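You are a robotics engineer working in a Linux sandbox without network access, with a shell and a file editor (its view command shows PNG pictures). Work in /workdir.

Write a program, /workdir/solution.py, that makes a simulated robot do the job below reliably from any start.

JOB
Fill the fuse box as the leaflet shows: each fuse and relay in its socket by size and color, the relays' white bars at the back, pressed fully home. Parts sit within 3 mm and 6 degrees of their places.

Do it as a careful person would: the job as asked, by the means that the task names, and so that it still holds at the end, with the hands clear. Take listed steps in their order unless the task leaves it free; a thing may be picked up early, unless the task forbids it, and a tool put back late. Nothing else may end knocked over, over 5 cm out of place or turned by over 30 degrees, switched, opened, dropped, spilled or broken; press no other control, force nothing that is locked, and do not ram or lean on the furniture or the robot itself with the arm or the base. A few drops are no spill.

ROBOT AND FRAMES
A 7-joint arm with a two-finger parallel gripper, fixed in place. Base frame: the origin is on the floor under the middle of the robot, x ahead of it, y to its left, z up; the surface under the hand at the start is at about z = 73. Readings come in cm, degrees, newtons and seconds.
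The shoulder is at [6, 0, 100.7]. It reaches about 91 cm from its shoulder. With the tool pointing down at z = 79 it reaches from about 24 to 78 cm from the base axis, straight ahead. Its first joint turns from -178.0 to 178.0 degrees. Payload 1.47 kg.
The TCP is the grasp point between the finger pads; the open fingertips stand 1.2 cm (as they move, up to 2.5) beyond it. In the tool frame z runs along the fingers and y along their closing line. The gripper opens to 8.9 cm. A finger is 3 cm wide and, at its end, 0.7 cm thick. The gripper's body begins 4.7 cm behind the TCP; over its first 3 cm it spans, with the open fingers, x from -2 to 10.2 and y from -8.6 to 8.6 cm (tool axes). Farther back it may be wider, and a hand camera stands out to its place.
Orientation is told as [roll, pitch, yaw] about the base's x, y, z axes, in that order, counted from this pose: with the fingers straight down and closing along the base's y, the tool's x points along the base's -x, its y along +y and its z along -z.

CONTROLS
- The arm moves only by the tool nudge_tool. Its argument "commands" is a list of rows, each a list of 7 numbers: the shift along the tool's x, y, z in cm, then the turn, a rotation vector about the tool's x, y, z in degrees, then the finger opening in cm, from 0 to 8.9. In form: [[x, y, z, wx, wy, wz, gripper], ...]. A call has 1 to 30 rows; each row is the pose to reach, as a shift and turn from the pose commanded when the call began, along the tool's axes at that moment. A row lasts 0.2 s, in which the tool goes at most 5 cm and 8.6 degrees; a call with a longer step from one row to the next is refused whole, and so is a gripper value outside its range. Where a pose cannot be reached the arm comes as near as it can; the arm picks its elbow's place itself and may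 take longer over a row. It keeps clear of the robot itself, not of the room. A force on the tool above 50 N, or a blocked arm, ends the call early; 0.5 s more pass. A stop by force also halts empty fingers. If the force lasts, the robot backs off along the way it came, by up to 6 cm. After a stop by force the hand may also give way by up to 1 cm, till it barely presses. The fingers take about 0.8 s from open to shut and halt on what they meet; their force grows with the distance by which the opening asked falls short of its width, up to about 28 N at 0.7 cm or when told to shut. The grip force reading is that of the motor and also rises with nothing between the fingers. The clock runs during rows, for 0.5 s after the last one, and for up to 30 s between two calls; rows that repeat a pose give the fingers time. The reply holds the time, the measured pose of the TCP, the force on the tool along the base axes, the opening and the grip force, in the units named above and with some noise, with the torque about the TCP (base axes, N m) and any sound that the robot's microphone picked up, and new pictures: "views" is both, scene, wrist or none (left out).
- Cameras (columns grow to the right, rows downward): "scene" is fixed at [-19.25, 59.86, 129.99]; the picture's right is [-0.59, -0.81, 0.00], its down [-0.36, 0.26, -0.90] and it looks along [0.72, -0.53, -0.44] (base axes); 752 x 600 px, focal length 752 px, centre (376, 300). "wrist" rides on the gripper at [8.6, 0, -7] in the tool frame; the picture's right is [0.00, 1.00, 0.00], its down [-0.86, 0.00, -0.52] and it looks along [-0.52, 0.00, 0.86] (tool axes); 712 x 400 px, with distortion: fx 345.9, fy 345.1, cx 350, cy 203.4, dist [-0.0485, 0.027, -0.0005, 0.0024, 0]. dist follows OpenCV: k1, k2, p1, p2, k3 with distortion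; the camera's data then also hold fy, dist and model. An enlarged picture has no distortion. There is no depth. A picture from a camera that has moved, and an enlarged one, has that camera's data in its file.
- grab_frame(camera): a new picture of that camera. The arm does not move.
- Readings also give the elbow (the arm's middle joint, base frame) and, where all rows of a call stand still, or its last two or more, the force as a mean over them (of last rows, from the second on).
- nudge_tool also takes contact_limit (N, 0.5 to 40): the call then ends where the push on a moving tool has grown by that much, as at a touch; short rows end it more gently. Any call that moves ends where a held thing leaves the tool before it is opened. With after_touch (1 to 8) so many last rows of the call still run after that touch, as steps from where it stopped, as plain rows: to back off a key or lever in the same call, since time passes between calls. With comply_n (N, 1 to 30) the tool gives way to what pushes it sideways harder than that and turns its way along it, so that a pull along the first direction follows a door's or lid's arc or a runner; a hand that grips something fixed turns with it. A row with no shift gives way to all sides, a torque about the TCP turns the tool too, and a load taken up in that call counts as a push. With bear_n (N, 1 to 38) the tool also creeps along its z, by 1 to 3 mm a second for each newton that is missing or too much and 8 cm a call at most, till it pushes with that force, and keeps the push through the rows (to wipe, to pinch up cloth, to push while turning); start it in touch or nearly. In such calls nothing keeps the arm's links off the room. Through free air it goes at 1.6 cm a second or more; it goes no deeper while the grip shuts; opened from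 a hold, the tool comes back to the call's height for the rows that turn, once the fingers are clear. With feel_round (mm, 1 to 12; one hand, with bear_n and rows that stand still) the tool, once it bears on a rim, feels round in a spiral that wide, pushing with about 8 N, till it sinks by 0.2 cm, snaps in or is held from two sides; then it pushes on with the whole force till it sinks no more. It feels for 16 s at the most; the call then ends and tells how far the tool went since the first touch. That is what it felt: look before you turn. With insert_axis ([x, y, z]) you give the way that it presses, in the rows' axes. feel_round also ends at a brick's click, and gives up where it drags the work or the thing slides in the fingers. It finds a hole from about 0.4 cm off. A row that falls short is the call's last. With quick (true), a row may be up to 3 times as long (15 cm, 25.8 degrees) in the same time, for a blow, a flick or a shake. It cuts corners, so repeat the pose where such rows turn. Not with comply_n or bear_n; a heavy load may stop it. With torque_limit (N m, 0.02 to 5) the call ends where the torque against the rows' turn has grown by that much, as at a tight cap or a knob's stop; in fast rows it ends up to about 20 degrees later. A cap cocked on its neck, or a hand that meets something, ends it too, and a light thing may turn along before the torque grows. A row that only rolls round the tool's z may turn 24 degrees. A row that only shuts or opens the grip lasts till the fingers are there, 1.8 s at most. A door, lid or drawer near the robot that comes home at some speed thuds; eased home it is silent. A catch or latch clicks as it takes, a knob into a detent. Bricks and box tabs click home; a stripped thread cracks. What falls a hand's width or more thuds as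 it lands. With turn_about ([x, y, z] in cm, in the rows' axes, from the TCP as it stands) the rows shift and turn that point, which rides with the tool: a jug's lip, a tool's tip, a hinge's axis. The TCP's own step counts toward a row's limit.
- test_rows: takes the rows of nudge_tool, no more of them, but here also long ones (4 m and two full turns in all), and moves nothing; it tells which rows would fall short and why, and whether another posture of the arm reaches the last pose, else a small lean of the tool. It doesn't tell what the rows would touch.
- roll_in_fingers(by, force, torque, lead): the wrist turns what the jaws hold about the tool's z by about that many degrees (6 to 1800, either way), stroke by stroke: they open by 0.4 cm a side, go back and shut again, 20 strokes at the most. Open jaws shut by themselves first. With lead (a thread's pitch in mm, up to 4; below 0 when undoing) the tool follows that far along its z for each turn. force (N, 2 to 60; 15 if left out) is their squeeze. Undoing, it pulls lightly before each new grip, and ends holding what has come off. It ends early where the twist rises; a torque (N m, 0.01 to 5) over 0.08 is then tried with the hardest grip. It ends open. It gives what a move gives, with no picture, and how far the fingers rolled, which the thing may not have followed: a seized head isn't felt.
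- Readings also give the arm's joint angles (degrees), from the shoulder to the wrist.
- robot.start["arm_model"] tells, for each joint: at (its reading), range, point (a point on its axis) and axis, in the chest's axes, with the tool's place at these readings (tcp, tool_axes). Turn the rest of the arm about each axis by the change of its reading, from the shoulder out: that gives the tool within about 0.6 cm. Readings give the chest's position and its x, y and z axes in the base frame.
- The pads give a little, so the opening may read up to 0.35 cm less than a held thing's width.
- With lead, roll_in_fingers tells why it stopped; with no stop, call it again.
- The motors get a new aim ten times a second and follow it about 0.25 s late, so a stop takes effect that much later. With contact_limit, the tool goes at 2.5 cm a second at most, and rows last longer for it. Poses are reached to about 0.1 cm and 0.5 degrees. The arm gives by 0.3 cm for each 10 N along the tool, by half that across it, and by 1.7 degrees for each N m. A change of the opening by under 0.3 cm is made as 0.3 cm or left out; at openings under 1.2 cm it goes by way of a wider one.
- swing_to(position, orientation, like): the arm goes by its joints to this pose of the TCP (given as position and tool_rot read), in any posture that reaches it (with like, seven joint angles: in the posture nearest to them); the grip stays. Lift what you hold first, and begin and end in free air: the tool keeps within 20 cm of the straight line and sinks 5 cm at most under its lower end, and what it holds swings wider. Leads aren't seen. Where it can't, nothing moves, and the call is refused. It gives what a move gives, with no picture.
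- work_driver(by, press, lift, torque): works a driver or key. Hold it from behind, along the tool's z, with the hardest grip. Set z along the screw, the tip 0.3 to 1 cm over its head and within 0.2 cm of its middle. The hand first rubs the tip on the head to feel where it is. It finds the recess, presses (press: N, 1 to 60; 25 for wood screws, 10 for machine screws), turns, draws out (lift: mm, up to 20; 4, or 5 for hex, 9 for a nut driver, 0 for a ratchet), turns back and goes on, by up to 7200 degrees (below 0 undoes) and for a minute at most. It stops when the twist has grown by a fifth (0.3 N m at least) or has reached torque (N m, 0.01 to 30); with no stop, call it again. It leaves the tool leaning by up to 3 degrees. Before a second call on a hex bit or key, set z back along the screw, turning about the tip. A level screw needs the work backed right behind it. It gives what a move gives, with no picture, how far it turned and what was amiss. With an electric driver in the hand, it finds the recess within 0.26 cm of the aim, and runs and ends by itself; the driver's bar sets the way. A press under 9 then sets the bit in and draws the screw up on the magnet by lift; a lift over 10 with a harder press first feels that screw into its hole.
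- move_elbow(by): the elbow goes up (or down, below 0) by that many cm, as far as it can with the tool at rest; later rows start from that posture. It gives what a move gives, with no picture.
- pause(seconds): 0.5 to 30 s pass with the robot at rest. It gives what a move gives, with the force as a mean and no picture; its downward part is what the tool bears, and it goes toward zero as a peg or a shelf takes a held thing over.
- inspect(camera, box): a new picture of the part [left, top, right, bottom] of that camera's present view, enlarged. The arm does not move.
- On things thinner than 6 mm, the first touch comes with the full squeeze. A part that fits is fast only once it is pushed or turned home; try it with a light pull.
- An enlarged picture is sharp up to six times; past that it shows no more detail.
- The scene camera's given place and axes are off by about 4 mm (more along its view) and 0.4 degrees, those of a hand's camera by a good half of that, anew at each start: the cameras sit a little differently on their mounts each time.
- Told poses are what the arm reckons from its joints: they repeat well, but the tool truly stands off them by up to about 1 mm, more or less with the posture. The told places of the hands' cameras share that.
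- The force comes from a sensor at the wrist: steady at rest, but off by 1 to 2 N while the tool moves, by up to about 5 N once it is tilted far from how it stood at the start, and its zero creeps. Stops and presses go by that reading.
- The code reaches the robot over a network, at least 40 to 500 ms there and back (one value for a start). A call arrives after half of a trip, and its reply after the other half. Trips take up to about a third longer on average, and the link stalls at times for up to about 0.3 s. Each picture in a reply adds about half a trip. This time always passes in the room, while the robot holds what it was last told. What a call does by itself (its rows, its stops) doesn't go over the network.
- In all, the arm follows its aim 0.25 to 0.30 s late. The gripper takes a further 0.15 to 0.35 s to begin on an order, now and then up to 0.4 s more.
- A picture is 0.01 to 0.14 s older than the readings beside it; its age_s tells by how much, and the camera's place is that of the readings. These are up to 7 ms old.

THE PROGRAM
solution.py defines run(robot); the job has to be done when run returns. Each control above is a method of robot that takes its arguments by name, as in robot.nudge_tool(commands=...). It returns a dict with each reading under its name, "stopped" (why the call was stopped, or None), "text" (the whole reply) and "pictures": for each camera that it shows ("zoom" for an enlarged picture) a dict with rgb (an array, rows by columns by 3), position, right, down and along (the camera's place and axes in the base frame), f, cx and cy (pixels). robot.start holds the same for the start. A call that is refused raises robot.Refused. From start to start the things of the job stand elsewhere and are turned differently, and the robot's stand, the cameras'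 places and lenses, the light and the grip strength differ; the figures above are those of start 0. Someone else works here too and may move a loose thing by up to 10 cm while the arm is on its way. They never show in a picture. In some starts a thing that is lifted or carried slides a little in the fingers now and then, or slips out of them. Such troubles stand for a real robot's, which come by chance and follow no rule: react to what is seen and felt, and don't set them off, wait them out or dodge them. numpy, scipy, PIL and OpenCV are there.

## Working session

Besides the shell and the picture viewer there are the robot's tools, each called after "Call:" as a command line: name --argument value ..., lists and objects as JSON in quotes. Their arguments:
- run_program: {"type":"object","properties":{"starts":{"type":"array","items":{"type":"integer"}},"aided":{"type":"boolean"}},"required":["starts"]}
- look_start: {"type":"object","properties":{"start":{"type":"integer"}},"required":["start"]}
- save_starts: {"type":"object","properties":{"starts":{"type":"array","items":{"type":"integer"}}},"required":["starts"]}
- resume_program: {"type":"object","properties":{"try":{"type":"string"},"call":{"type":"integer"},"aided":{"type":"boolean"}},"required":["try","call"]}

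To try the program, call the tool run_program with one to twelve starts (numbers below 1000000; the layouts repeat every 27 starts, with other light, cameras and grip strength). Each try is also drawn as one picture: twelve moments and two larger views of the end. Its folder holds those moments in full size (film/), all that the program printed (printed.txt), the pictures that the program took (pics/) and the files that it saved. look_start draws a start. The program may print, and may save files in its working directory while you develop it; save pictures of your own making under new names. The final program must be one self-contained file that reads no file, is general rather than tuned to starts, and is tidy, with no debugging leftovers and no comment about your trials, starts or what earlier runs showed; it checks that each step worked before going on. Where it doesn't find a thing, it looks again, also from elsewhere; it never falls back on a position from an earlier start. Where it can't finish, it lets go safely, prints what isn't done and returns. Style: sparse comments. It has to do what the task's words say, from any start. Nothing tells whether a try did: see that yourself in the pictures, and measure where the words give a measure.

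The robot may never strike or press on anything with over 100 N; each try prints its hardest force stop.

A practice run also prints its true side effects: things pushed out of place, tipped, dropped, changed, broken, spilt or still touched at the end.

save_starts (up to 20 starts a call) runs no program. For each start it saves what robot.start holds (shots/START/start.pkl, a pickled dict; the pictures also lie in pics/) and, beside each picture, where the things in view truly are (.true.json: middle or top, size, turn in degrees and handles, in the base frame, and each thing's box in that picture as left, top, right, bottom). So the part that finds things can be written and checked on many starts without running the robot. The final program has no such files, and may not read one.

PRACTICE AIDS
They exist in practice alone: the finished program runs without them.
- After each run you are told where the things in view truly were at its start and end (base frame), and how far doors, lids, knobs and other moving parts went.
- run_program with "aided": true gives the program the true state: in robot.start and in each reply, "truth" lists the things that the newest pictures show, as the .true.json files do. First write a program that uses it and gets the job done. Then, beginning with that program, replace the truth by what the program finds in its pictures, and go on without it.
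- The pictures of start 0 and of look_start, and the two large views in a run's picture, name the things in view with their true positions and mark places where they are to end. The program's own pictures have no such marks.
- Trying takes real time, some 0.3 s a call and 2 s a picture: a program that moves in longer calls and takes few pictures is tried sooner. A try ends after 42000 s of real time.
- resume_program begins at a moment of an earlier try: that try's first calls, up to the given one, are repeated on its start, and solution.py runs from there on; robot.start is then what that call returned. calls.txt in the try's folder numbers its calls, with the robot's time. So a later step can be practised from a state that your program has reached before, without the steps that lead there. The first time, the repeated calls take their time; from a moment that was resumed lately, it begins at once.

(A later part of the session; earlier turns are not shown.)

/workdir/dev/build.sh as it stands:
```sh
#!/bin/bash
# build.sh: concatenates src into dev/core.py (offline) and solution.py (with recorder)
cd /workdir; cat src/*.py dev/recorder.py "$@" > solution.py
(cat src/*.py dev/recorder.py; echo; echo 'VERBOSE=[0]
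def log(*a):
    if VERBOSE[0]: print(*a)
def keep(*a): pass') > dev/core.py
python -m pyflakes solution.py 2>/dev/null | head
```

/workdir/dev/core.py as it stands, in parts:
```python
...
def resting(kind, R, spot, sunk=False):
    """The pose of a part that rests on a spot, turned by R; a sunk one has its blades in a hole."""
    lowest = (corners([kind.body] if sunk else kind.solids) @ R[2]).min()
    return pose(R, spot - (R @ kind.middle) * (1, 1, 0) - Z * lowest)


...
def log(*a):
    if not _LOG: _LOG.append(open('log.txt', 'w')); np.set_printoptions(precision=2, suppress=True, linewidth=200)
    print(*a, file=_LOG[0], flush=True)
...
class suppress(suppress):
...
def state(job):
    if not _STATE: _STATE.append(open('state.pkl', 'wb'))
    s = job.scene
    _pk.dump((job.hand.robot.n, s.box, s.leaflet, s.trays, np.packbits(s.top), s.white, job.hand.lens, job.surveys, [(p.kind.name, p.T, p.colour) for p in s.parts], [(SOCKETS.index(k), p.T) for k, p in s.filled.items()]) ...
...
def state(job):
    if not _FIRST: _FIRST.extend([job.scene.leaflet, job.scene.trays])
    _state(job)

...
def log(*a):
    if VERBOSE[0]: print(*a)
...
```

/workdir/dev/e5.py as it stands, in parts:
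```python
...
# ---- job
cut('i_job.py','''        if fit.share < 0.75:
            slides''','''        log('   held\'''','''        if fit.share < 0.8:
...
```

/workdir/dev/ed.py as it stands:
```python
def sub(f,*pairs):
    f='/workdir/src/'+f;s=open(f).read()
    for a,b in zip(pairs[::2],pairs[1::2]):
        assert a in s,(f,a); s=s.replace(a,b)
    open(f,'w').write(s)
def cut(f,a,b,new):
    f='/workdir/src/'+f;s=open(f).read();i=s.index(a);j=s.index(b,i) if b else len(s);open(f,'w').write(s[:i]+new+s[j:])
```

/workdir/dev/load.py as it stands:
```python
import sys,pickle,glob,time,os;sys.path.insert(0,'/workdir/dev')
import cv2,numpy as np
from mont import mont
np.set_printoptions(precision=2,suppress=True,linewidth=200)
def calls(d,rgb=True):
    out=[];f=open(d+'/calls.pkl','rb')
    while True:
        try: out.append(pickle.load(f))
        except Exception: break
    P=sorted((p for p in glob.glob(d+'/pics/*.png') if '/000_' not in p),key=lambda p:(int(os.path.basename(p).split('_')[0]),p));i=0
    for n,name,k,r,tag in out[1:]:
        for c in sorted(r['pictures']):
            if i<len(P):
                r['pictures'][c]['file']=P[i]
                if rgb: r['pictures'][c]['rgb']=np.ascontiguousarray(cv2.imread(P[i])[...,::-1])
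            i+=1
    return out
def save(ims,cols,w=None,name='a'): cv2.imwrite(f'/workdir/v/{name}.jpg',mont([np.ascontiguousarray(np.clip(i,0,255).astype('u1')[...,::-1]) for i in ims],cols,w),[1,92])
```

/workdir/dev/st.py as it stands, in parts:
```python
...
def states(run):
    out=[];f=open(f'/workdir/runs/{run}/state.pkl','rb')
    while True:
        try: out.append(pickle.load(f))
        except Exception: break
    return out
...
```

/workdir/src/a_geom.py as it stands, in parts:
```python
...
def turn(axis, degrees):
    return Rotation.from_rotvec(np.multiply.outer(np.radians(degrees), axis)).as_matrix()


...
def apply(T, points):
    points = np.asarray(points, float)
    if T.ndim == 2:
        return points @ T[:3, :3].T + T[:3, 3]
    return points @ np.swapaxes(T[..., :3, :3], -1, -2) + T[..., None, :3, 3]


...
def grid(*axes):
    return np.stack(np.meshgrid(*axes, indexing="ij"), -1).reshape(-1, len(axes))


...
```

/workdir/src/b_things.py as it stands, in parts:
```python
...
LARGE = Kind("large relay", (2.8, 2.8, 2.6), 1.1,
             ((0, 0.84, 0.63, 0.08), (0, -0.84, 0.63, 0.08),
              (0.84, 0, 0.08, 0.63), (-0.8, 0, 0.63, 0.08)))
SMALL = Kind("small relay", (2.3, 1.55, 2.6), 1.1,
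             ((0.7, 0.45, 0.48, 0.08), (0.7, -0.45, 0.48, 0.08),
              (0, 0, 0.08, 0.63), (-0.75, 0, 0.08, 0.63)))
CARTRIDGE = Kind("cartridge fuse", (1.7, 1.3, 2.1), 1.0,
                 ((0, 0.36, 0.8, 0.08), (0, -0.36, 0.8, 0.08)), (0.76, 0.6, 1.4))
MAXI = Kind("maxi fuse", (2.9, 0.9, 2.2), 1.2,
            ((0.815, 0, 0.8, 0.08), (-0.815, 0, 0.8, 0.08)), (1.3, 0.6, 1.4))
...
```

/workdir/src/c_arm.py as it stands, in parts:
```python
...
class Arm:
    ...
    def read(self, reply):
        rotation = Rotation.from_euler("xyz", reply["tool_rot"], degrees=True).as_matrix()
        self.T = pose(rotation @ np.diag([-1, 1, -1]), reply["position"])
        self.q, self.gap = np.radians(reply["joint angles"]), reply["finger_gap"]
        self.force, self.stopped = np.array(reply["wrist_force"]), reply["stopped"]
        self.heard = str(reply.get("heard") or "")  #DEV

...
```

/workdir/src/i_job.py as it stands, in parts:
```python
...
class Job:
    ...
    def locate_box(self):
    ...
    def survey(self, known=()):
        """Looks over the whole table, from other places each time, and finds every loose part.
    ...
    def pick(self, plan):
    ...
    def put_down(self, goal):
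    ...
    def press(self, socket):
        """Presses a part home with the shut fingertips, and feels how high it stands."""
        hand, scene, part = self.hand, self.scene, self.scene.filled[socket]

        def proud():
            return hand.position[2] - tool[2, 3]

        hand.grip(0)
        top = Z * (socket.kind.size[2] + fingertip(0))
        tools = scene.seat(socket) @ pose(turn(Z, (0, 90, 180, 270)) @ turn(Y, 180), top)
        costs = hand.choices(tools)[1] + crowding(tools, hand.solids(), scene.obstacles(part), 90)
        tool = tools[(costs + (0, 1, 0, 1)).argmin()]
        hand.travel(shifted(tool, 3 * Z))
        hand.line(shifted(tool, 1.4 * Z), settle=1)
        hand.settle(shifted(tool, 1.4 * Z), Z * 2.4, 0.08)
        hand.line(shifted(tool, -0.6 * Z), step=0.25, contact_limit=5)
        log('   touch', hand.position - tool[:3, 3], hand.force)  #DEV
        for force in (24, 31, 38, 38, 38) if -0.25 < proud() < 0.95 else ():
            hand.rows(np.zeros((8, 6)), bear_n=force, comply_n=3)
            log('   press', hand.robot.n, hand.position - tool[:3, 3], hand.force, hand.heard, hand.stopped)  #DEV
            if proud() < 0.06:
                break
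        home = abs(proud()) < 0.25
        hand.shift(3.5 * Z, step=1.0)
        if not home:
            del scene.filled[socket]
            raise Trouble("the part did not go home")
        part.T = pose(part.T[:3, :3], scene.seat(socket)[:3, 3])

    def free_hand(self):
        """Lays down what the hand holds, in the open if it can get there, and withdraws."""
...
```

```bash
cd /workdir/dev; cat > t29.py <<'EOF'
from st import *
import re
for run in sys.argv[1:]:
    C=calls('/workdir/runs/'+run,False);L=open(f'/workdir/runs/{run}/log.txt').read()
    heard=[(c[0],c[3].get('heard')) for c in C if c[3].get('heard')]
    from collections import Counter;print(run,Counter(str(h) for n,h in heard))
    for blk in L.split('SOCKET')[1:]:
        P=[l for l in blk.split('\n') if re.match(r'   (press|touch|felt|down)',l)]
        pr=[l for l in P if 'press' in l[:10]]
        if pr and (not any('snap' in l for l in pr) or len(pr)>3):
            n=int(pr[0].split()[1]);print(blk[:30],[h for h in heard if n-16<h[0]<n+8]);print('\n'.join(re.sub(' +',' ',l)[:80] for l in P))
EOF
python t29.py 016_start17 016_start22 016_start21 015_start14 015_start13
```

```text
016_start17 Counter({'snap': 20})
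 large relay 2 (grey) call 225 [(255, 'snap')]
 down 245 [ 0.01 0.02 -0.08] [-0.13 0.32 0.54] [-0.4 -0.2 -0.3] stopped in row 6
 felt 246 [-0.04 -0.02 -0.54] [-1.22 0.73 -0.57] [ 0. -0.1 -0.1] stopped in row 
 touch [0.04 0.03 0.61] [-0.3 0. 0.7]
 press 254 [ 0.06 -0.07 0.5 ] [-2.5 -0.5 21.9] None
 press 255 [ 0.04 -0.07 0.08] [-1.1 -0.1 1.9] snap stopped in row 4: the force o
 press 256 [ 0.12 -0.08 0.07] [-4.4 0.6 36.4] None
 press 257 [ 0.11 -0.08 0.07] [-0.4 -0.1 37.4] None
 press 258 [ 0.11 -0.08 0.07] [-1.4 -0.1 39. ] None
 cartridge fuse 2 (green) call [(1332, 'snap')]
 down 1331 [ 0.04 -0.04 -0.32] [ 0.02 -0.14 -0.19] [0.6 0. 4.3] None 
 felt 1332 [ 0.07 -0.04 -0.85] [-0.48 0.66 0.52] [1.2 0.7 0.6] stopped in row 3:
 touch [ 0.08 -0. 0.15] [0.5 1. 0.7]
 press 1340 [0.06 0.04 0.02] [-3.8 0.7 23.4] None
016_start22 Counter({'snap': 20})
 maxi fuse 4 (green) call 1310 [(1328, 'snap')]
 down 1327 [ 0.06 -0.04 -0.21] [ 0.25 0.41 -0.26] [-0.1 0.1 0. ] stopped in row 
 felt 1328 [ 0.08 -0.02 -1.13] [1.15 1.81 0.53] [ 0.4 -0.4 0.1] stopped in row 3
 touch [ 0.02 0.03 -0.03] [-0.5 0.3 0.5]
 press 1336 [ 0.04 0.04 -0.07] [-2.3 0.3 22.9] None
016_start21 Counter({'snap': 20})
015_start14 Counter({'snap': 19})
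 cartridge fuse 5 (yellow) cal [(1556, 'snap')]
 down 1547 [ 0.03 0.03 -0.27] [-0.04 -0.02 -0.41] [ 1.4 -0.2 0.8] stopped in row
 felt 1548 [-0.01 0.04 -0.89] [ 1.68 -2.05 -0.07] [ 1.7 -0.2 0.2] stopped in row
 touch [0.12 0.06 0.12] [ 0.4 -0.3 0.2]
 press 1557 [ 0.13 0.08 -0.06] [-3.9 0.4 23.7] None
 maxi fuse 5 (orange) call 184 [(1908, 'snap')]
 down 1899 [-0. -0.04 -0.19] [-0.29 -0.04 0.18] [ 1.5 -0.4 0.2] stopped in row 7
 felt 1900 [ 0.01 -0.03 -1.03] [ 0.35 -2.46 0.59] [ 2. -0.1 -0.6] stopped in row
 touch [0.02 0.03 0.07] [ 0.3 -0.8 0.2]
 press 1909 [ 0.08 0.03 -0.05] [-2.2 0.7 23.3] None
015_start13 Counter({'snap': 20})
```

```bash
cd /workdir/dev && cat > e8.py <<'EOF'
from ed import *
sub('i_job.py','(24, 31, 38, 38, 38)','(14, 22, 30, 38, 38)','if proud() < 0.06:','if force > 20 and proud() < 0.06:')
EOF
python e8.py; cat > colour_test.py <<'EOF'
# ---- dev: lays one part of each colour on the box
def _work3(self):
    self.locate_box(); self.survey(); state(self)
    scene = self.scene
    places = list(apply(scene.box, grid((5.5, 0, -6), (-7, 0, 7), [0])))
    for kind, colour in ((MAXI, 'orange'), (CARTRIDGE, 'pink'), (CARTRIDGE, 'red'), (MAXI, 'yellow'), (CARTRIDGE, 'yellow'), (SMALL, 'black'), (SMALL, 'blue'), (LARGE, 'black'), (LARGE, 'grey')):
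        with suppress(*self.setbacks):
            spot = places.pop(len(places) // 2)
            goals = [resting(kind, turn(Z, yaw) @ turn(X, s), spot) for yaw in range(0, 360, 90) for s in (90, -90)]
            plans = [p for part in scene.parts if (part.kind, part.colour) == (kind, colour) and (p := self.plan(part, goals))]
            plan = min(plans, key=lambda p: p.cost)
            log('LAY', colour, kind.name)
            self.pick(plan); self.put_down(plan.goal)
        self.free_hand()
Job.work = _work3
EOF
cd ..; dev/build.sh dev/colour_test.py
```

```text
(no output)
```

Call:
run_program --starts '[17,24,25,8,11,7]' --aided true

```text
start 17: the program ran to its end; ended at 739 s after 431 calls; force stops 0; side effects: none; picture: runs/017_start17/film.png
truly, at the start (base frame, cm): black large relay middle [63.8, -49.8, 74.4], turned -157.0 degrees; grey large relay middle [58.5, -39.3, 75.5], turned 90.0 degrees; grey large relay middle [66.5, 22.2, 75.5], turned -173.0 degrees; black large relay middle [72.8, 17.1, 75.5], turned -173.0 degrees; blue small relay middle [73.9, -16.2, 73.8], turned 177.0 degrees; black small relay middle [49.5, 18.6, 73.8], turned 130.0 degrees; blue small relay middle [76.2, -41.7, 73.8], turned 85.0 degrees; black small relay middle [72.1, 22.8, 75.5], turned 97.0 degrees; pink cartridge fuse middle [73.0, -28.8, 73.6], turned -161.0 degrees; green cartridge fuse middle [68.2, 41.4, 73.6], turned -55.0 degrees; red cartridge fuse middle [43.4, 24.6, 73.6], turned 180.0 degrees; pink cartridge fuse middle [44.1, 37.0, 73.6], turned -104.0 degrees; yellow cartridge fuse middle [39.3, 2.8, 73.6], turned -9.0 degrees; green cartridge fuse middle [67.2, 16.4, 75.3], turned -83.0 degrees; orange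 maxi fuse middle [52.9, -36.4, 75.3], turned -90.0 degrees; yellow maxi fuse middle [61.8, -20.4, 73.4], turned 89.0 degrees
truly, at the end (base frame, cm): black large relay middle [63.8, -49.8, 74.4], turned -157.0 degrees; grey large relay middle [58.5, -39.3, 75.5], turned 90.0 degrees; grey large relay middle [65.0, -11.6, 78.6], turned 0.0 degrees; black large relay middle [53.1, 2.0, 78.6], turned 90.0 degrees; blue small relay middle [64.4, -5.1, 78.0], turned 90.0 degrees; black small relay middle [53.0, -5.1, 78.0], turned 90.0 degrees; blue small relay middle [76.2, -41.7, 73.8], turned 85.0 degrees; black small relay middle [72.1, 22.8, 75.5], turned 97.0 degrees; pink cartridge fuse middle [73.0, -28.8, 73.6], turned -161.0 degrees; green cartridge fuse middle [68.2, 41.4, 73.6], turned -55.0 degrees; red cartridge fuse middle [60.0, -12.0, 77.9], turned -90.0 degrees; pink cartridge fuse middle [59.0, 2.0, 77.9], turned 90.0 degrees; yellow cartridge fuse middle [65.5, 2.0, 77.9], turned -90.0 degrees; green cartridge fuse middle [67.2, 16.4, 75.3], turned -83.0 degrees; orange maxi fuse middle [52.9, -36.4, 75.3], turned -90.0 degrees; yellow maxi fuse middle [61.8, -20.4, 73.4], turned 89.0 degrees
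Not done: large relay 1 (black), large relay 2 (grey), large relay 3 (grey), large relay 4 (black), small relay 1 (blue), small relay 2 (black), small relay 3 (blue), small relay 4 (black), cartridge fuse 1 (pink), cartridge fuse 2 (green), cartridge fuse 3 (red), cartridge fuse 4 (pink), cartridge fuse 5 (yellow), cartridge fuse 6 (green), maxi fuse 1 (orange), maxi fuse 2 (yellow), maxi fuse 3 (blue), maxi fuse 4 (green), maxi fuse 5 (orange), maxi fuse 6 (yellow)

start 24: the program ran to its end; ended at 679 s after 397 calls; force stops 1, the hardest at 58 N; side effects: none; picture: runs/017_start24/film.png
truly, at the start (base frame, cm): black large relay middle [45.7, -41.9, 74.4], turned -124.0 degrees; grey large relay middle [74.1, -47.1, 74.4], turned -92.0 degrees; grey large relay middle [63.5, 28.5, 75.5], turned 180.0 degrees; black large relay middle [78.7, 25.6, 74.4], turned -144.0 degrees; blue small relay middle [70.8, -20.2, 73.8], turned -110.0 degrees; black small relay middle [46.8, 20.9, 73.8], turned -166.0 degrees; blue small relay middle [74.8, -36.0, 73.8], turned 15.0 degrees; black small relay middle [77.0, 33.3, 73.8], turned 146.0 degrees; pink cartridge fuse middle [80.8, -29.0, 73.6], turned 76.0 degrees; green cartridge fuse middle [69.1, 34.3, 75.3], turned 90.0 degrees; red cartridge fuse middle [49.1, 37.7, 73.6], turned -167.0 degrees; pink cartridge fuse middle [63.5, 34.3, 75.3], turned 90.0 degrees; yellow cartridge fuse middle [57.9, 19.8, 75.3], turned -90.0 degrees; green cartridge fuse middle [65.5, 15.8, 73.6], turned -54.0 degrees; orange maxi fuse middle [50.6, -34.7, 75.4], turned 86.0 degrees; yellow maxi fuse middle [58.6, -21.9, 75.3], turned -94.0 degrees
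truly, at the end (base frame, cm): black large relay middle [59.1, 7.0, 78.6], turned 90.0 degrees; grey large relay middle [74.1, -47.1, 74.4], turned -92.0 degrees; grey large relay middle [69.9, -6.5, 78.6], turned 0.0 degrees; black large relay middle [78.7, 25.6, 74.4], turned -144.0 degrees; blue small relay middle [74.7, -19.2, 73.8], turned -98.0 degrees; black small relay middle [59.1, 0.0, 78.0], turned -91.0 degrees; black small relay middle [77.0, 33.3, 73.8], turned 146.0 degrees; pink cartridge fuse middle [80.8, -29.0, 73.6], turned 76.0 degrees; green cartridge fuse middle [69.1, 34.3, 75.3], turned 90.0 degrees; red cartridge fuse middle [65.0, -7.1, 77.9], turned -90.0 degrees; pink cartridge fuse middle [63.5, 34.3, 75.3], turned 90.0 degrees; yellow cartridge fuse middle [70.0, 7.5, 77.9], turned 0.0 degrees; green cartridge fuse middle [65.5, 15.8, 73.6], turned -54.0 degrees; orange maxi fuse middle [68.1, -37.5, 76.4], turned 123.0 degrees; yellow maxi fuse middle [66.9, -22.7, 76.2], turned -57.0 degrees; blue maxi fuse middle [57.9, 25.6, 75.3], turned 180.0 degrees
Not done: large relay 1 (black), large relay 2 (grey), large relay 3 (grey), large relay 4 (black), small relay 1 (blue), small relay 2 (black), small relay 3 (blue), small relay 4 (black), cartridge fuse 1 (pink), cartridge fuse 2 (green), cartridge fuse 3 (red), cartridge fuse 4 (pink), cartridge fuse 5 (yellow), cartridge fuse 6 (green), maxi fuse 1 (orange), maxi fuse 2 (yellow), maxi fuse 3 (blue), maxi fuse 4 (green), maxi fuse 5 (orange), maxi fuse 6 (yellow)

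start 25: the program ran to its end; ended at 641 s after 410 calls; force stops 0; side effects: none; picture: runs/017_start25/film.png
truly, at the start (base frame, cm): black large relay middle [39.5, -22.9, 74.4], turned -77.0 degrees; grey large relay middle [58.6, -36.1, 74.4], turned 91.0 degrees; grey large relay middle [66.7, 32.2, 75.5], turned 174.0 degrees; black large relay middle [71.6, 25.9, 75.5], turned 174.0 degrees; blue small relay middle [64.1, -17.7, 75.5], turned 180.0 degrees; black small relay middle [61.4, 35.7, 75.5], turned 84.0 degrees; blue small relay middle [64.1, -29.3, 75.5], turned -90.0 degrees; black small relay middle [72.2, 31.6, 75.5], turned 84.0 degrees; pink cartridge fuse middle [77.6, -22.1, 73.6], turned -15.0 degrees; green cartridge fuse middle [72.8, 48.5, 73.6], turned 31.0 degrees; red cartridge fuse middle [53.7, 34.4, 73.6], turned 165.0 degrees; pink cartridge fuse middle [58.4, 48.5, 73.6], turned 150.0 degrees; yellow cartridge fuse middle [56.1, 29.1, 73.6], turned 51.0 degrees; green cartridge fuse middle [66.0, 26.5, 75.3], turned -96.0 degrees; orange maxi fuse middle [52.9, -26.4, 75.3], turned -90.0 degrees; yellow maxi fuse middle [58.5, -17.7, 75.3], turned -90.0 degrees
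truly, at the end (base frame, cm): black large relay middle [39.5, -22.9, 74.4], turned -77.0 degrees; grey large relay middle [58.6, -36.1, 74.4], turned 91.0 degrees; grey large relay middle [64.9, -1.5, 78.6], turned -1.0 degrees; black large relay middle [53.5, 11.6, 78.6], turned -180.0 degrees; blue small relay middle [64.1, -17.7, 75.5], turned 180.0 degrees; black small relay middle [52.9, 5.0, 78.0], turned 90.0 degrees; blue small relay middle [65.0, 4.5, 78.0], turned 1.0 degrees; black small relay middle [72.2, 31.6, 75.5], turned 84.0 degrees; pink cartridge fuse middle [77.6, -22.1, 73.6], turned -15.0 degrees; green cartridge fuse middle [72.8, 48.5, 73.6], turned 31.0 degrees; red cartridge fuse middle [58.9, -2.0, 77.9], turned 89.0 degrees; pink cartridge fuse middle [59.5, 12.6, 77.9], turned -1.0 degrees; yellow cartridge fuse middle [65.5, 11.9, 77.9], turned -90.0 degrees; green cartridge fuse middle [66.0, 26.5, 75.3], turned -96.0 degrees; orange maxi fuse middle [52.9, -26.4, 75.3], turned -90.0 degrees; yellow maxi fuse middle [58.5, -17.7, 75.3], turned -90.0 degrees
Not done: large relay 1 (black), large relay 2 (grey), large relay 3 (grey), large relay 4 (black), small relay 1 (blue), small relay 2 (black), small relay 3 (blue), small relay 4 (black), cartridge fuse 1 (pink), cartridge fuse 2 (green), cartridge fuse 3 (red), cartridge fuse 4 (pink), cartridge fuse 5 (yellow), cartridge fuse 6 (green), maxi fuse 1 (orange), maxi fuse 2 (yellow), maxi fuse 3 (blue), maxi fuse 4 (green), maxi fuse 5 (orange), maxi fuse 6 (yellow)

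start 8: the program ran to its end; ended at 909 s after 449 calls; force stops 0; side effects: none; picture: runs/017_start8/film.png
truly, at the start (base frame, cm): black large relay middle [47.9, -43.8, 74.4], turned 6.0 degrees; grey large relay middle [62.2, -43.6, 74.4], turned -60.0 degrees; grey large relay middle [58.5, 28.5, 75.5], turned 180.0 degrees; black large relay middle [75.6, 22.2, 74.4], turned -29.0 degrees; blue small relay middle [64.1, -22.7, 75.5], turned 180.0 degrees; black small relay middle [40.4, 25.8, 73.8], turned 122.0 degrees; blue small relay middle [64.1, -34.3, 75.5], turned -90.0 degrees; black small relay middle [69.8, 28.1, 73.8], turned -10.0 degrees; pink cartridge fuse middle [77.4, -30.2, 73.6], turned 113.0 degrees; green cartridge fuse middle [64.1, 34.3, 75.3], turned 90.0 degrees; red cartridge fuse middle [42.5, 34.5, 73.6], turned 7.0 degrees; pink cartridge fuse middle [58.5, 34.3, 75.3], turned 90.0 degrees; yellow cartridge fuse middle [39.2, 5.4, 73.6], turned -146.0 degrees; green cartridge fuse middle [62.2, 15.7, 73.6], turned 17.0 degrees; orange maxi fuse middle [35.4, -24.5, 73.4], turned 42.0 degrees; yellow maxi fuse middle [58.5, -22.7, 75.3], turned -90.0 degrees
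truly, at the end (base frame, cm): black large relay middle [53.7, 7.5, 78.6], turned 0.0 degrees; grey large relay middle [62.2, -43.6, 74.4], turned -60.0 degrees; grey large relay middle [64.9, -6.5, 78.6], turned 0.0 degrees; black large relay middle [85.0, 25.6, 74.4], turned -31.0 degrees; blue small relay middle [64.1, -22.7, 75.5], turned 180.0 degrees; black small relay middle [52.9, -0.1, 78.0], turned 90.0 degrees; blue small relay middle [65.0, 0.4, 78.0], turned -180.0 degrees; black small relay middle [69.8, 28.1, 73.8], turned -10.0 degrees; pink cartridge fuse middle [62.4, 6.7, 78.1], turned 166.0 degrees; green cartridge fuse middle [64.1, 34.3, 75.3], turned 90.0 degrees; red cartridge fuse middle [60.0, -7.0, 77.9], turned -90.0 degrees; pink cartridge fuse middle [58.5, 34.3, 75.3], turned 90.0 degrees; yellow cartridge fuse middle [64.7, 7.0, 78.4], turned 62.0 degrees; green cartridge fuse middle [62.2, 15.7, 73.6], turned 17.0 degrees; orange maxi fuse middle [58.9, 0.0, 77.7], turned 90.0 degrees; yellow maxi fuse middle [58.5, -22.7, 75.3], turned -90.0 degrees
Not done: large relay 1 (black), large relay 2 (grey), large relay 3 (grey), large relay 4 (black), small relay 1 (blue), small relay 2 (black), small relay 3 (blue), small relay 4 (black), cartridge fuse 1 (pink), cartridge fuse 2 (green), cartridge fuse 3 (red), cartridge fuse 4 (pink), cartridge fuse 5 (yellow), cartridge fuse 6 (green), maxi fuse 1 (orange), maxi fuse 2 (yellow), maxi fuse 3 (blue), maxi fuse 4 (green), maxi fuse 5 (orange), maxi fuse 6 (yellow)

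start 11: the program ran to its end; ended at 801 s after 426 calls; force stops 0; side effects: none; picture: runs/017_start11/film.png
truly, at the start (base frame, cm): black large relay middle [43.4, -24.7, 74.4], turned 111.0 degrees; grey large relay middle [63.5, -34.3, 75.5], turned 90.0 degrees; grey large relay middle [55.9, 29.2, 75.5], turned -176.0 degrees; black large relay middle [68.6, 13.5, 74.9], turned 92.0 degrees; blue small relay middle [85.0, -18.7, 73.8], turned -80.0 degrees; black small relay middle [50.1, 31.7, 75.5], turned 94.0 degrees; blue small relay middle [85.3, -24.7, 73.8], turned -161.0 degrees; black small relay middle [72.1, 20.5, 73.8], turned -127.0 degrees; pink cartridge fuse middle [79.2, -21.7, 73.6], turned 177.0 degrees; green cartridge fuse middle [75.0, 31.9, 73.6], turned 137.0 degrees; red cartridge fuse middle [51.1, 41.0, 73.6], turned 77.0 degrees; pink cartridge fuse middle [55.4, 35.0, 75.3], turned 94.0 degrees; yellow cartridge fuse middle [61.6, 13.3, 74.1], turned -73.0 degrees; green cartridge fuse middle [56.3, 23.4, 75.3], turned -86.0 degrees; orange maxi fuse middle [57.9, -31.4, 75.3], turned -90.0 degrees; yellow maxi fuse middle [65.7, -15.1, 73.7], turned -72.0 degrees
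truly, at the end (base frame, cm): black large relay middle [50.6, -26.0, 74.4], turned 106.0 degrees; grey large relay middle [69.9, -6.4, 78.6], turned -1.0 degrees; grey large relay middle [55.9, 29.2, 75.5], turned -176.0 degrees; black large relay middle [68.6, 13.5, 74.9], turned 92.0 degrees; blue small relay middle [70.6, -0.1, 78.0], turned -90.0 degrees; black small relay middle [50.1, 31.7, 75.5], turned 94.0 degrees; blue small relay middle [85.3, -24.7, 73.8], turned -161.0 degrees; black small relay middle [57.9, -0.1, 78.0], turned 89.0 degrees; pink cartridge fuse middle [65.1, 6.9, 77.9], turned -90.0 degrees; green cartridge fuse middle [75.0, 31.9, 73.6], turned 137.0 degrees; red cartridge fuse middle [64.4, -6.5, 77.9], turned 0.0 degrees; pink cartridge fuse middle [55.4, 35.0, 75.3], turned 94.0 degrees; yellow cartridge fuse middle [70.0, 6.4, 77.9], turned 179.0 degrees; green cartridge fuse middle [56.3, 23.4, 75.3], turned -86.0 degrees; orange maxi fuse middle [57.9, -31.4, 75.3], turned -90.0 degrees; yellow maxi fuse middle [58.5, -6.4, 77.6], turned 0.0 degrees
Not done: large relay 1 (black), large relay 2 (grey), large relay 3 (grey), large relay 4 (black), small relay 1 (blue), small relay 2 (black), small relay 3 (blue), small relay 4 (black), cartridge fuse 1 (pink), cartridge fuse 2 (green), cartridge fuse 3 (red), cartridge fuse 4 (pink), cartridge fuse 5 (yellow), cartridge fuse 6 (green), maxi fuse 1 (orange), maxi fuse 2 (yellow), maxi fuse 3 (blue), maxi fuse 4 (green), maxi fuse 5 (orange), maxi fuse 6 (yellow)

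start 7: the program ran to its end; ended at 748 s after 461 calls; force stops 0; side effects: none; picture: runs/017_start7/film.png
truly, at the start (base frame, cm): black large relay middle [52.0, -32.2, 74.4], turned -118.0 degrees; grey large relay middle [72.3, -42.4, 74.4], turned 26.0 degrees; grey large relay middle [63.5, 28.5, 75.5], turned 180.0 degrees; black large relay middle [78.7, 17.7, 74.4], turned 40.0 degrees; blue small relay middle [79.4, -16.5, 73.8], turned -179.0 degrees; black small relay middle [45.3, 39.8, 73.8], turned 85.0 degrees; blue small relay middle [80.9, -32.9, 73.8], turned 137.0 degrees; black small relay middle [69.1, 28.5, 75.5], turned 90.0 degrees; pink cartridge fuse middle [84.9, -27.7, 73.6], turned -83.0 degrees; green cartridge fuse middle [77.7, 33.6, 73.6], turned 72.0 degrees; red cartridge fuse middle [72.0, 45.3, 73.6], turned -58.0 degrees; pink cartridge fuse middle [63.5, 34.3, 75.3], turned 90.0 degrees; yellow cartridge fuse middle [48.9, 7.4, 73.6], turned -21.0 degrees; green cartridge fuse middle [63.5, 22.7, 75.3], turned -90.0 degrees; orange maxi fuse middle [56.7, -29.8, 75.3], turned -86.0 degrees; yellow maxi fuse middle [61.6, -20.7, 75.3], turned -86.0 degrees
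truly, at the end (base frame, cm): black large relay middle [52.0, -32.2, 74.4], turned -118.0 degrees; grey large relay middle [72.3, -42.4, 74.4], turned 26.0 degrees; grey large relay middle [69.9, -6.4, 78.6], turned 0.0 degrees; black large relay middle [58.0, 7.0, 78.6], turned 90.0 degrees; blue small relay middle [69.3, 0.0, 78.0], turned 89.0 degrees; black small relay middle [57.9, -0.1, 78.0], turned 90.0 degrees; blue small relay middle [80.9, -32.9, 73.8], turned 137.0 degrees; black small relay middle [69.1, 28.5, 75.5], turned 90.0 degrees; pink cartridge fuse middle [64.6, 7.5, 77.9], turned 1.0 degrees; green cartridge fuse middle [77.7, 33.6, 73.6], turned 72.0 degrees; red cartridge fuse middle [64.5, -6.4, 77.9], turned 1.0 degrees; pink cartridge fuse middle [63.5, 34.3, 75.3], turned 90.0 degrees; yellow cartridge fuse middle [69.5, 7.0, 77.9], turned 90.0 degrees; green cartridge fuse middle [63.5, 22.7, 75.3], turned -90.0 degrees; orange maxi fuse middle [56.7, -29.8, 75.3], turned -86.0 degrees; yellow maxi fuse middle [61.7, -20.7, 75.3], turned -86.0 degrees
Not done: large relay 1 (black), large relay 2 (grey), large relay 3 (grey), large relay 4 (black), small relay 1 (blue), small relay 2 (black), small relay 3 (blue), small relay 4 (black), cartridge fuse 1 (pink), cartridge fuse 2 (green), cartridge fuse 3 (red), cartridge fuse 4 (pink), cartridge fuse 5 (yellow), cartridge fuse 6 (green), maxi fuse 1 (orange), maxi fuse 2 (yellow), maxi fuse 3 (blue), maxi fuse 4 (green), maxi fuse 5 (orange), maxi fuse 6 (yellow)
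```

```bash
cd /workdir && ls && ls dev src && wc -l src/*.py && cat dev/final.sh dev/build.sh dev/lg.sh
```

```text
dev
pics
runs
shots
solution.py
src
start0
v
dev:
base0.py
build.sh
c0.npy
cal0.py
chaos.py
collect.py
colour_test.py
core.py
e1.py
e2.py
e3.py
e4.py
e5.py
e6.py
e7.py
e8.py
ed.py
final.sh
head.py
kin0.py
lg.sh
load.py
mont.py
moves.py
ov.py
recorder.py
replay.py
sess.py
show.py
src_v1
src_v2
st.py
stats1.py
t1.py
t10.py
t11.py
t12.py
t13.py
t14.py
t15.py
t16.py
t17.py
t18.py
t19.py
t2.py
t20.py
t21.py
t22.py
t23.py
t24.py
t25.py
t26.py
t27.py
t28.py
t29.py
t3.py
t4.py
t5.py
t6.py
t7.py
t8.py
t9.py

src:
a_geom.py
b_things.py
c_arm.py
d_view.py
e_fit.py
f_scene.py
g_plan.py
h_hand.py
i_job.py
  166 src/a_geom.py
  110 src/b_things.py
  181 src/c_arm.py
  165 src/d_view.py
  206 src/e_fit.py
  230 src/f_scene.py
  122 src/g_plan.py
  153 src/h_hand.py
  410 src/i_job.py
 1743 total
#!/bin/bash
cd /workdir; cat src/*.py | grep -v '#DEV$' > solution.py; python -m pyflakes solution.py; wc -l solution.py
#!/bin/bash
# build.sh: concatenates src into dev/core.py (offline) and solution.py (with recorder)
cd /workdir; cat src/*.py dev/recorder.py "$@" > solution.py
(cat src/*.py dev/recorder.py; echo; echo 'VERBOSE=[0]
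def log(*a):
    if VERBOSE[0]: print(*a)
def keep(*a): pass') > dev/core.py
python -m pyflakes solution.py 2>/dev/null | head
#!/bin/bash
sed -E 's/stopped in row [0-9]+: the force on the tool changed.*as f[^ ]*( [^ ]+)*/TOUCH/; s/stopped in row [0-9]+: it sank and bears again.*measured one/SANK/; s/stopped in row [0-9]+: the force on the tool passed its limit at ([0-9]+) N.*/LIMIT \1/; s/ +/ /g; s/ it found no way there; nothing moved//' /workdir/runs/$1/log.txt | cut -c1-${2:-150}
```

```bash
cd /workdir && cat dev/colour_test.py && cat dev/st.py && ls -d runs/* 2>/dev/null | tail -20; ls
```

```text
# ---- dev: lays one part of each colour on the box
def _work3(self):
    self.locate_box(); self.survey(); state(self)
    scene = self.scene
    places = list(apply(scene.box, grid((5.5, 0, -6), (-7, 0, 7), [0])))
    for kind, colour in ((MAXI, 'orange'), (CARTRIDGE, 'pink'), (CARTRIDGE, 'red'), (MAXI, 'yellow'), (CARTRIDGE, 'yellow'), (SMALL, 'black'), (SMALL, 'blue'), (LARGE, 'black'), (LARGE, 'grey')):
        with suppress(*self.setbacks):
            spot = places.pop(len(places) // 2)
            goals = [resting(kind, turn(Z, yaw) @ turn(X, s), spot) for yaw in range(0, 360, 90) for s in (90, -90)]
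            plans = [p for part in scene.parts if (part.kind, part.colour) == (kind, colour) and (p := self.plan(part, goals))]
            plan = min(plans, key=lambda p: p.cost)
            log('LAY', colour, kind.name)
            self.pick(plan); self.put_down(plan.goal)
        self.free_hand()
Job.work = _work3
from load import *
from core import *
import core
cv2.setNumThreads(1)
class S: pass
def states(run):
    out=[];f=open(f'/workdir/runs/{run}/state.pkl','rb')
    while True:
        try: out.append(pickle.load(f))
        except Exception: break
    return out
def job_at(run,n):
    st=[s for s in states(run) if s[0]>=n][0]
    start=pickle.load(open(f'/workdir/runs/{run}/calls.pkl','rb'))[3]
    J=Job.__new__(Job);J.hand=h=Hand.__new__(Hand);h.chain=Chain(start);h.read(start);h.held=None;h.gap=0;h.opening=0
    restore(J,st);return J
KS={k.name:k for k,*_ in STEPS}
def keeps(run):
    out=[];f=open(f'/workdir/runs/{run}/keep.pkl','rb')
    while True:
        try: out.append(pickle.load(f))
        except Exception: break
    return out
def view_of(C,rec):
    n,T,fingers=rec;told=dict(next(iter(C[n][3]['pictures'].values())));told['rgb']=np.ascontiguousarray(cv2.imread(told['file'])[...,::-1])
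    v=View(told,fingers=fingers);v.T=T;v.eye=T[:3,3];return v
def tool_at(C,n):
    while 'position' not in C[n][3]: n-=1
    r=C[n][3];return pose(Rotation.from_euler("xyz", r["tool_rot"], degrees=True).as_matrix()@np.diag([-1,1,-1]),r['position'])
def draw(v,kind,T,col=(255,0,0),im=None):
    im=v.rgb.copy() if im is None else im
    P,S_=contour(v,carried(T,kind.outline),placed(T,kind.cores)+v.fingers)
    for p in v.project(P): cv2.circle(im,tuple(np.round(p).astype(int).tolist()),1,col,-1)
    return im
runs/014_start26
runs/014_start6
runs/015_start10
runs/015_start12
runs/015_start13
runs/015_start14
runs/015_start8
runs/015_start9
runs/016_start15
runs/016_start17
runs/016_start20
runs/016_start21
runs/016_start22
runs/016_start23
runs/017_start11
runs/017_start17
runs/017_start24
runs/017_start25
runs/017_start7
runs/017_start8
dev
pics
runs
shots
solution.py
src
start0
v
```

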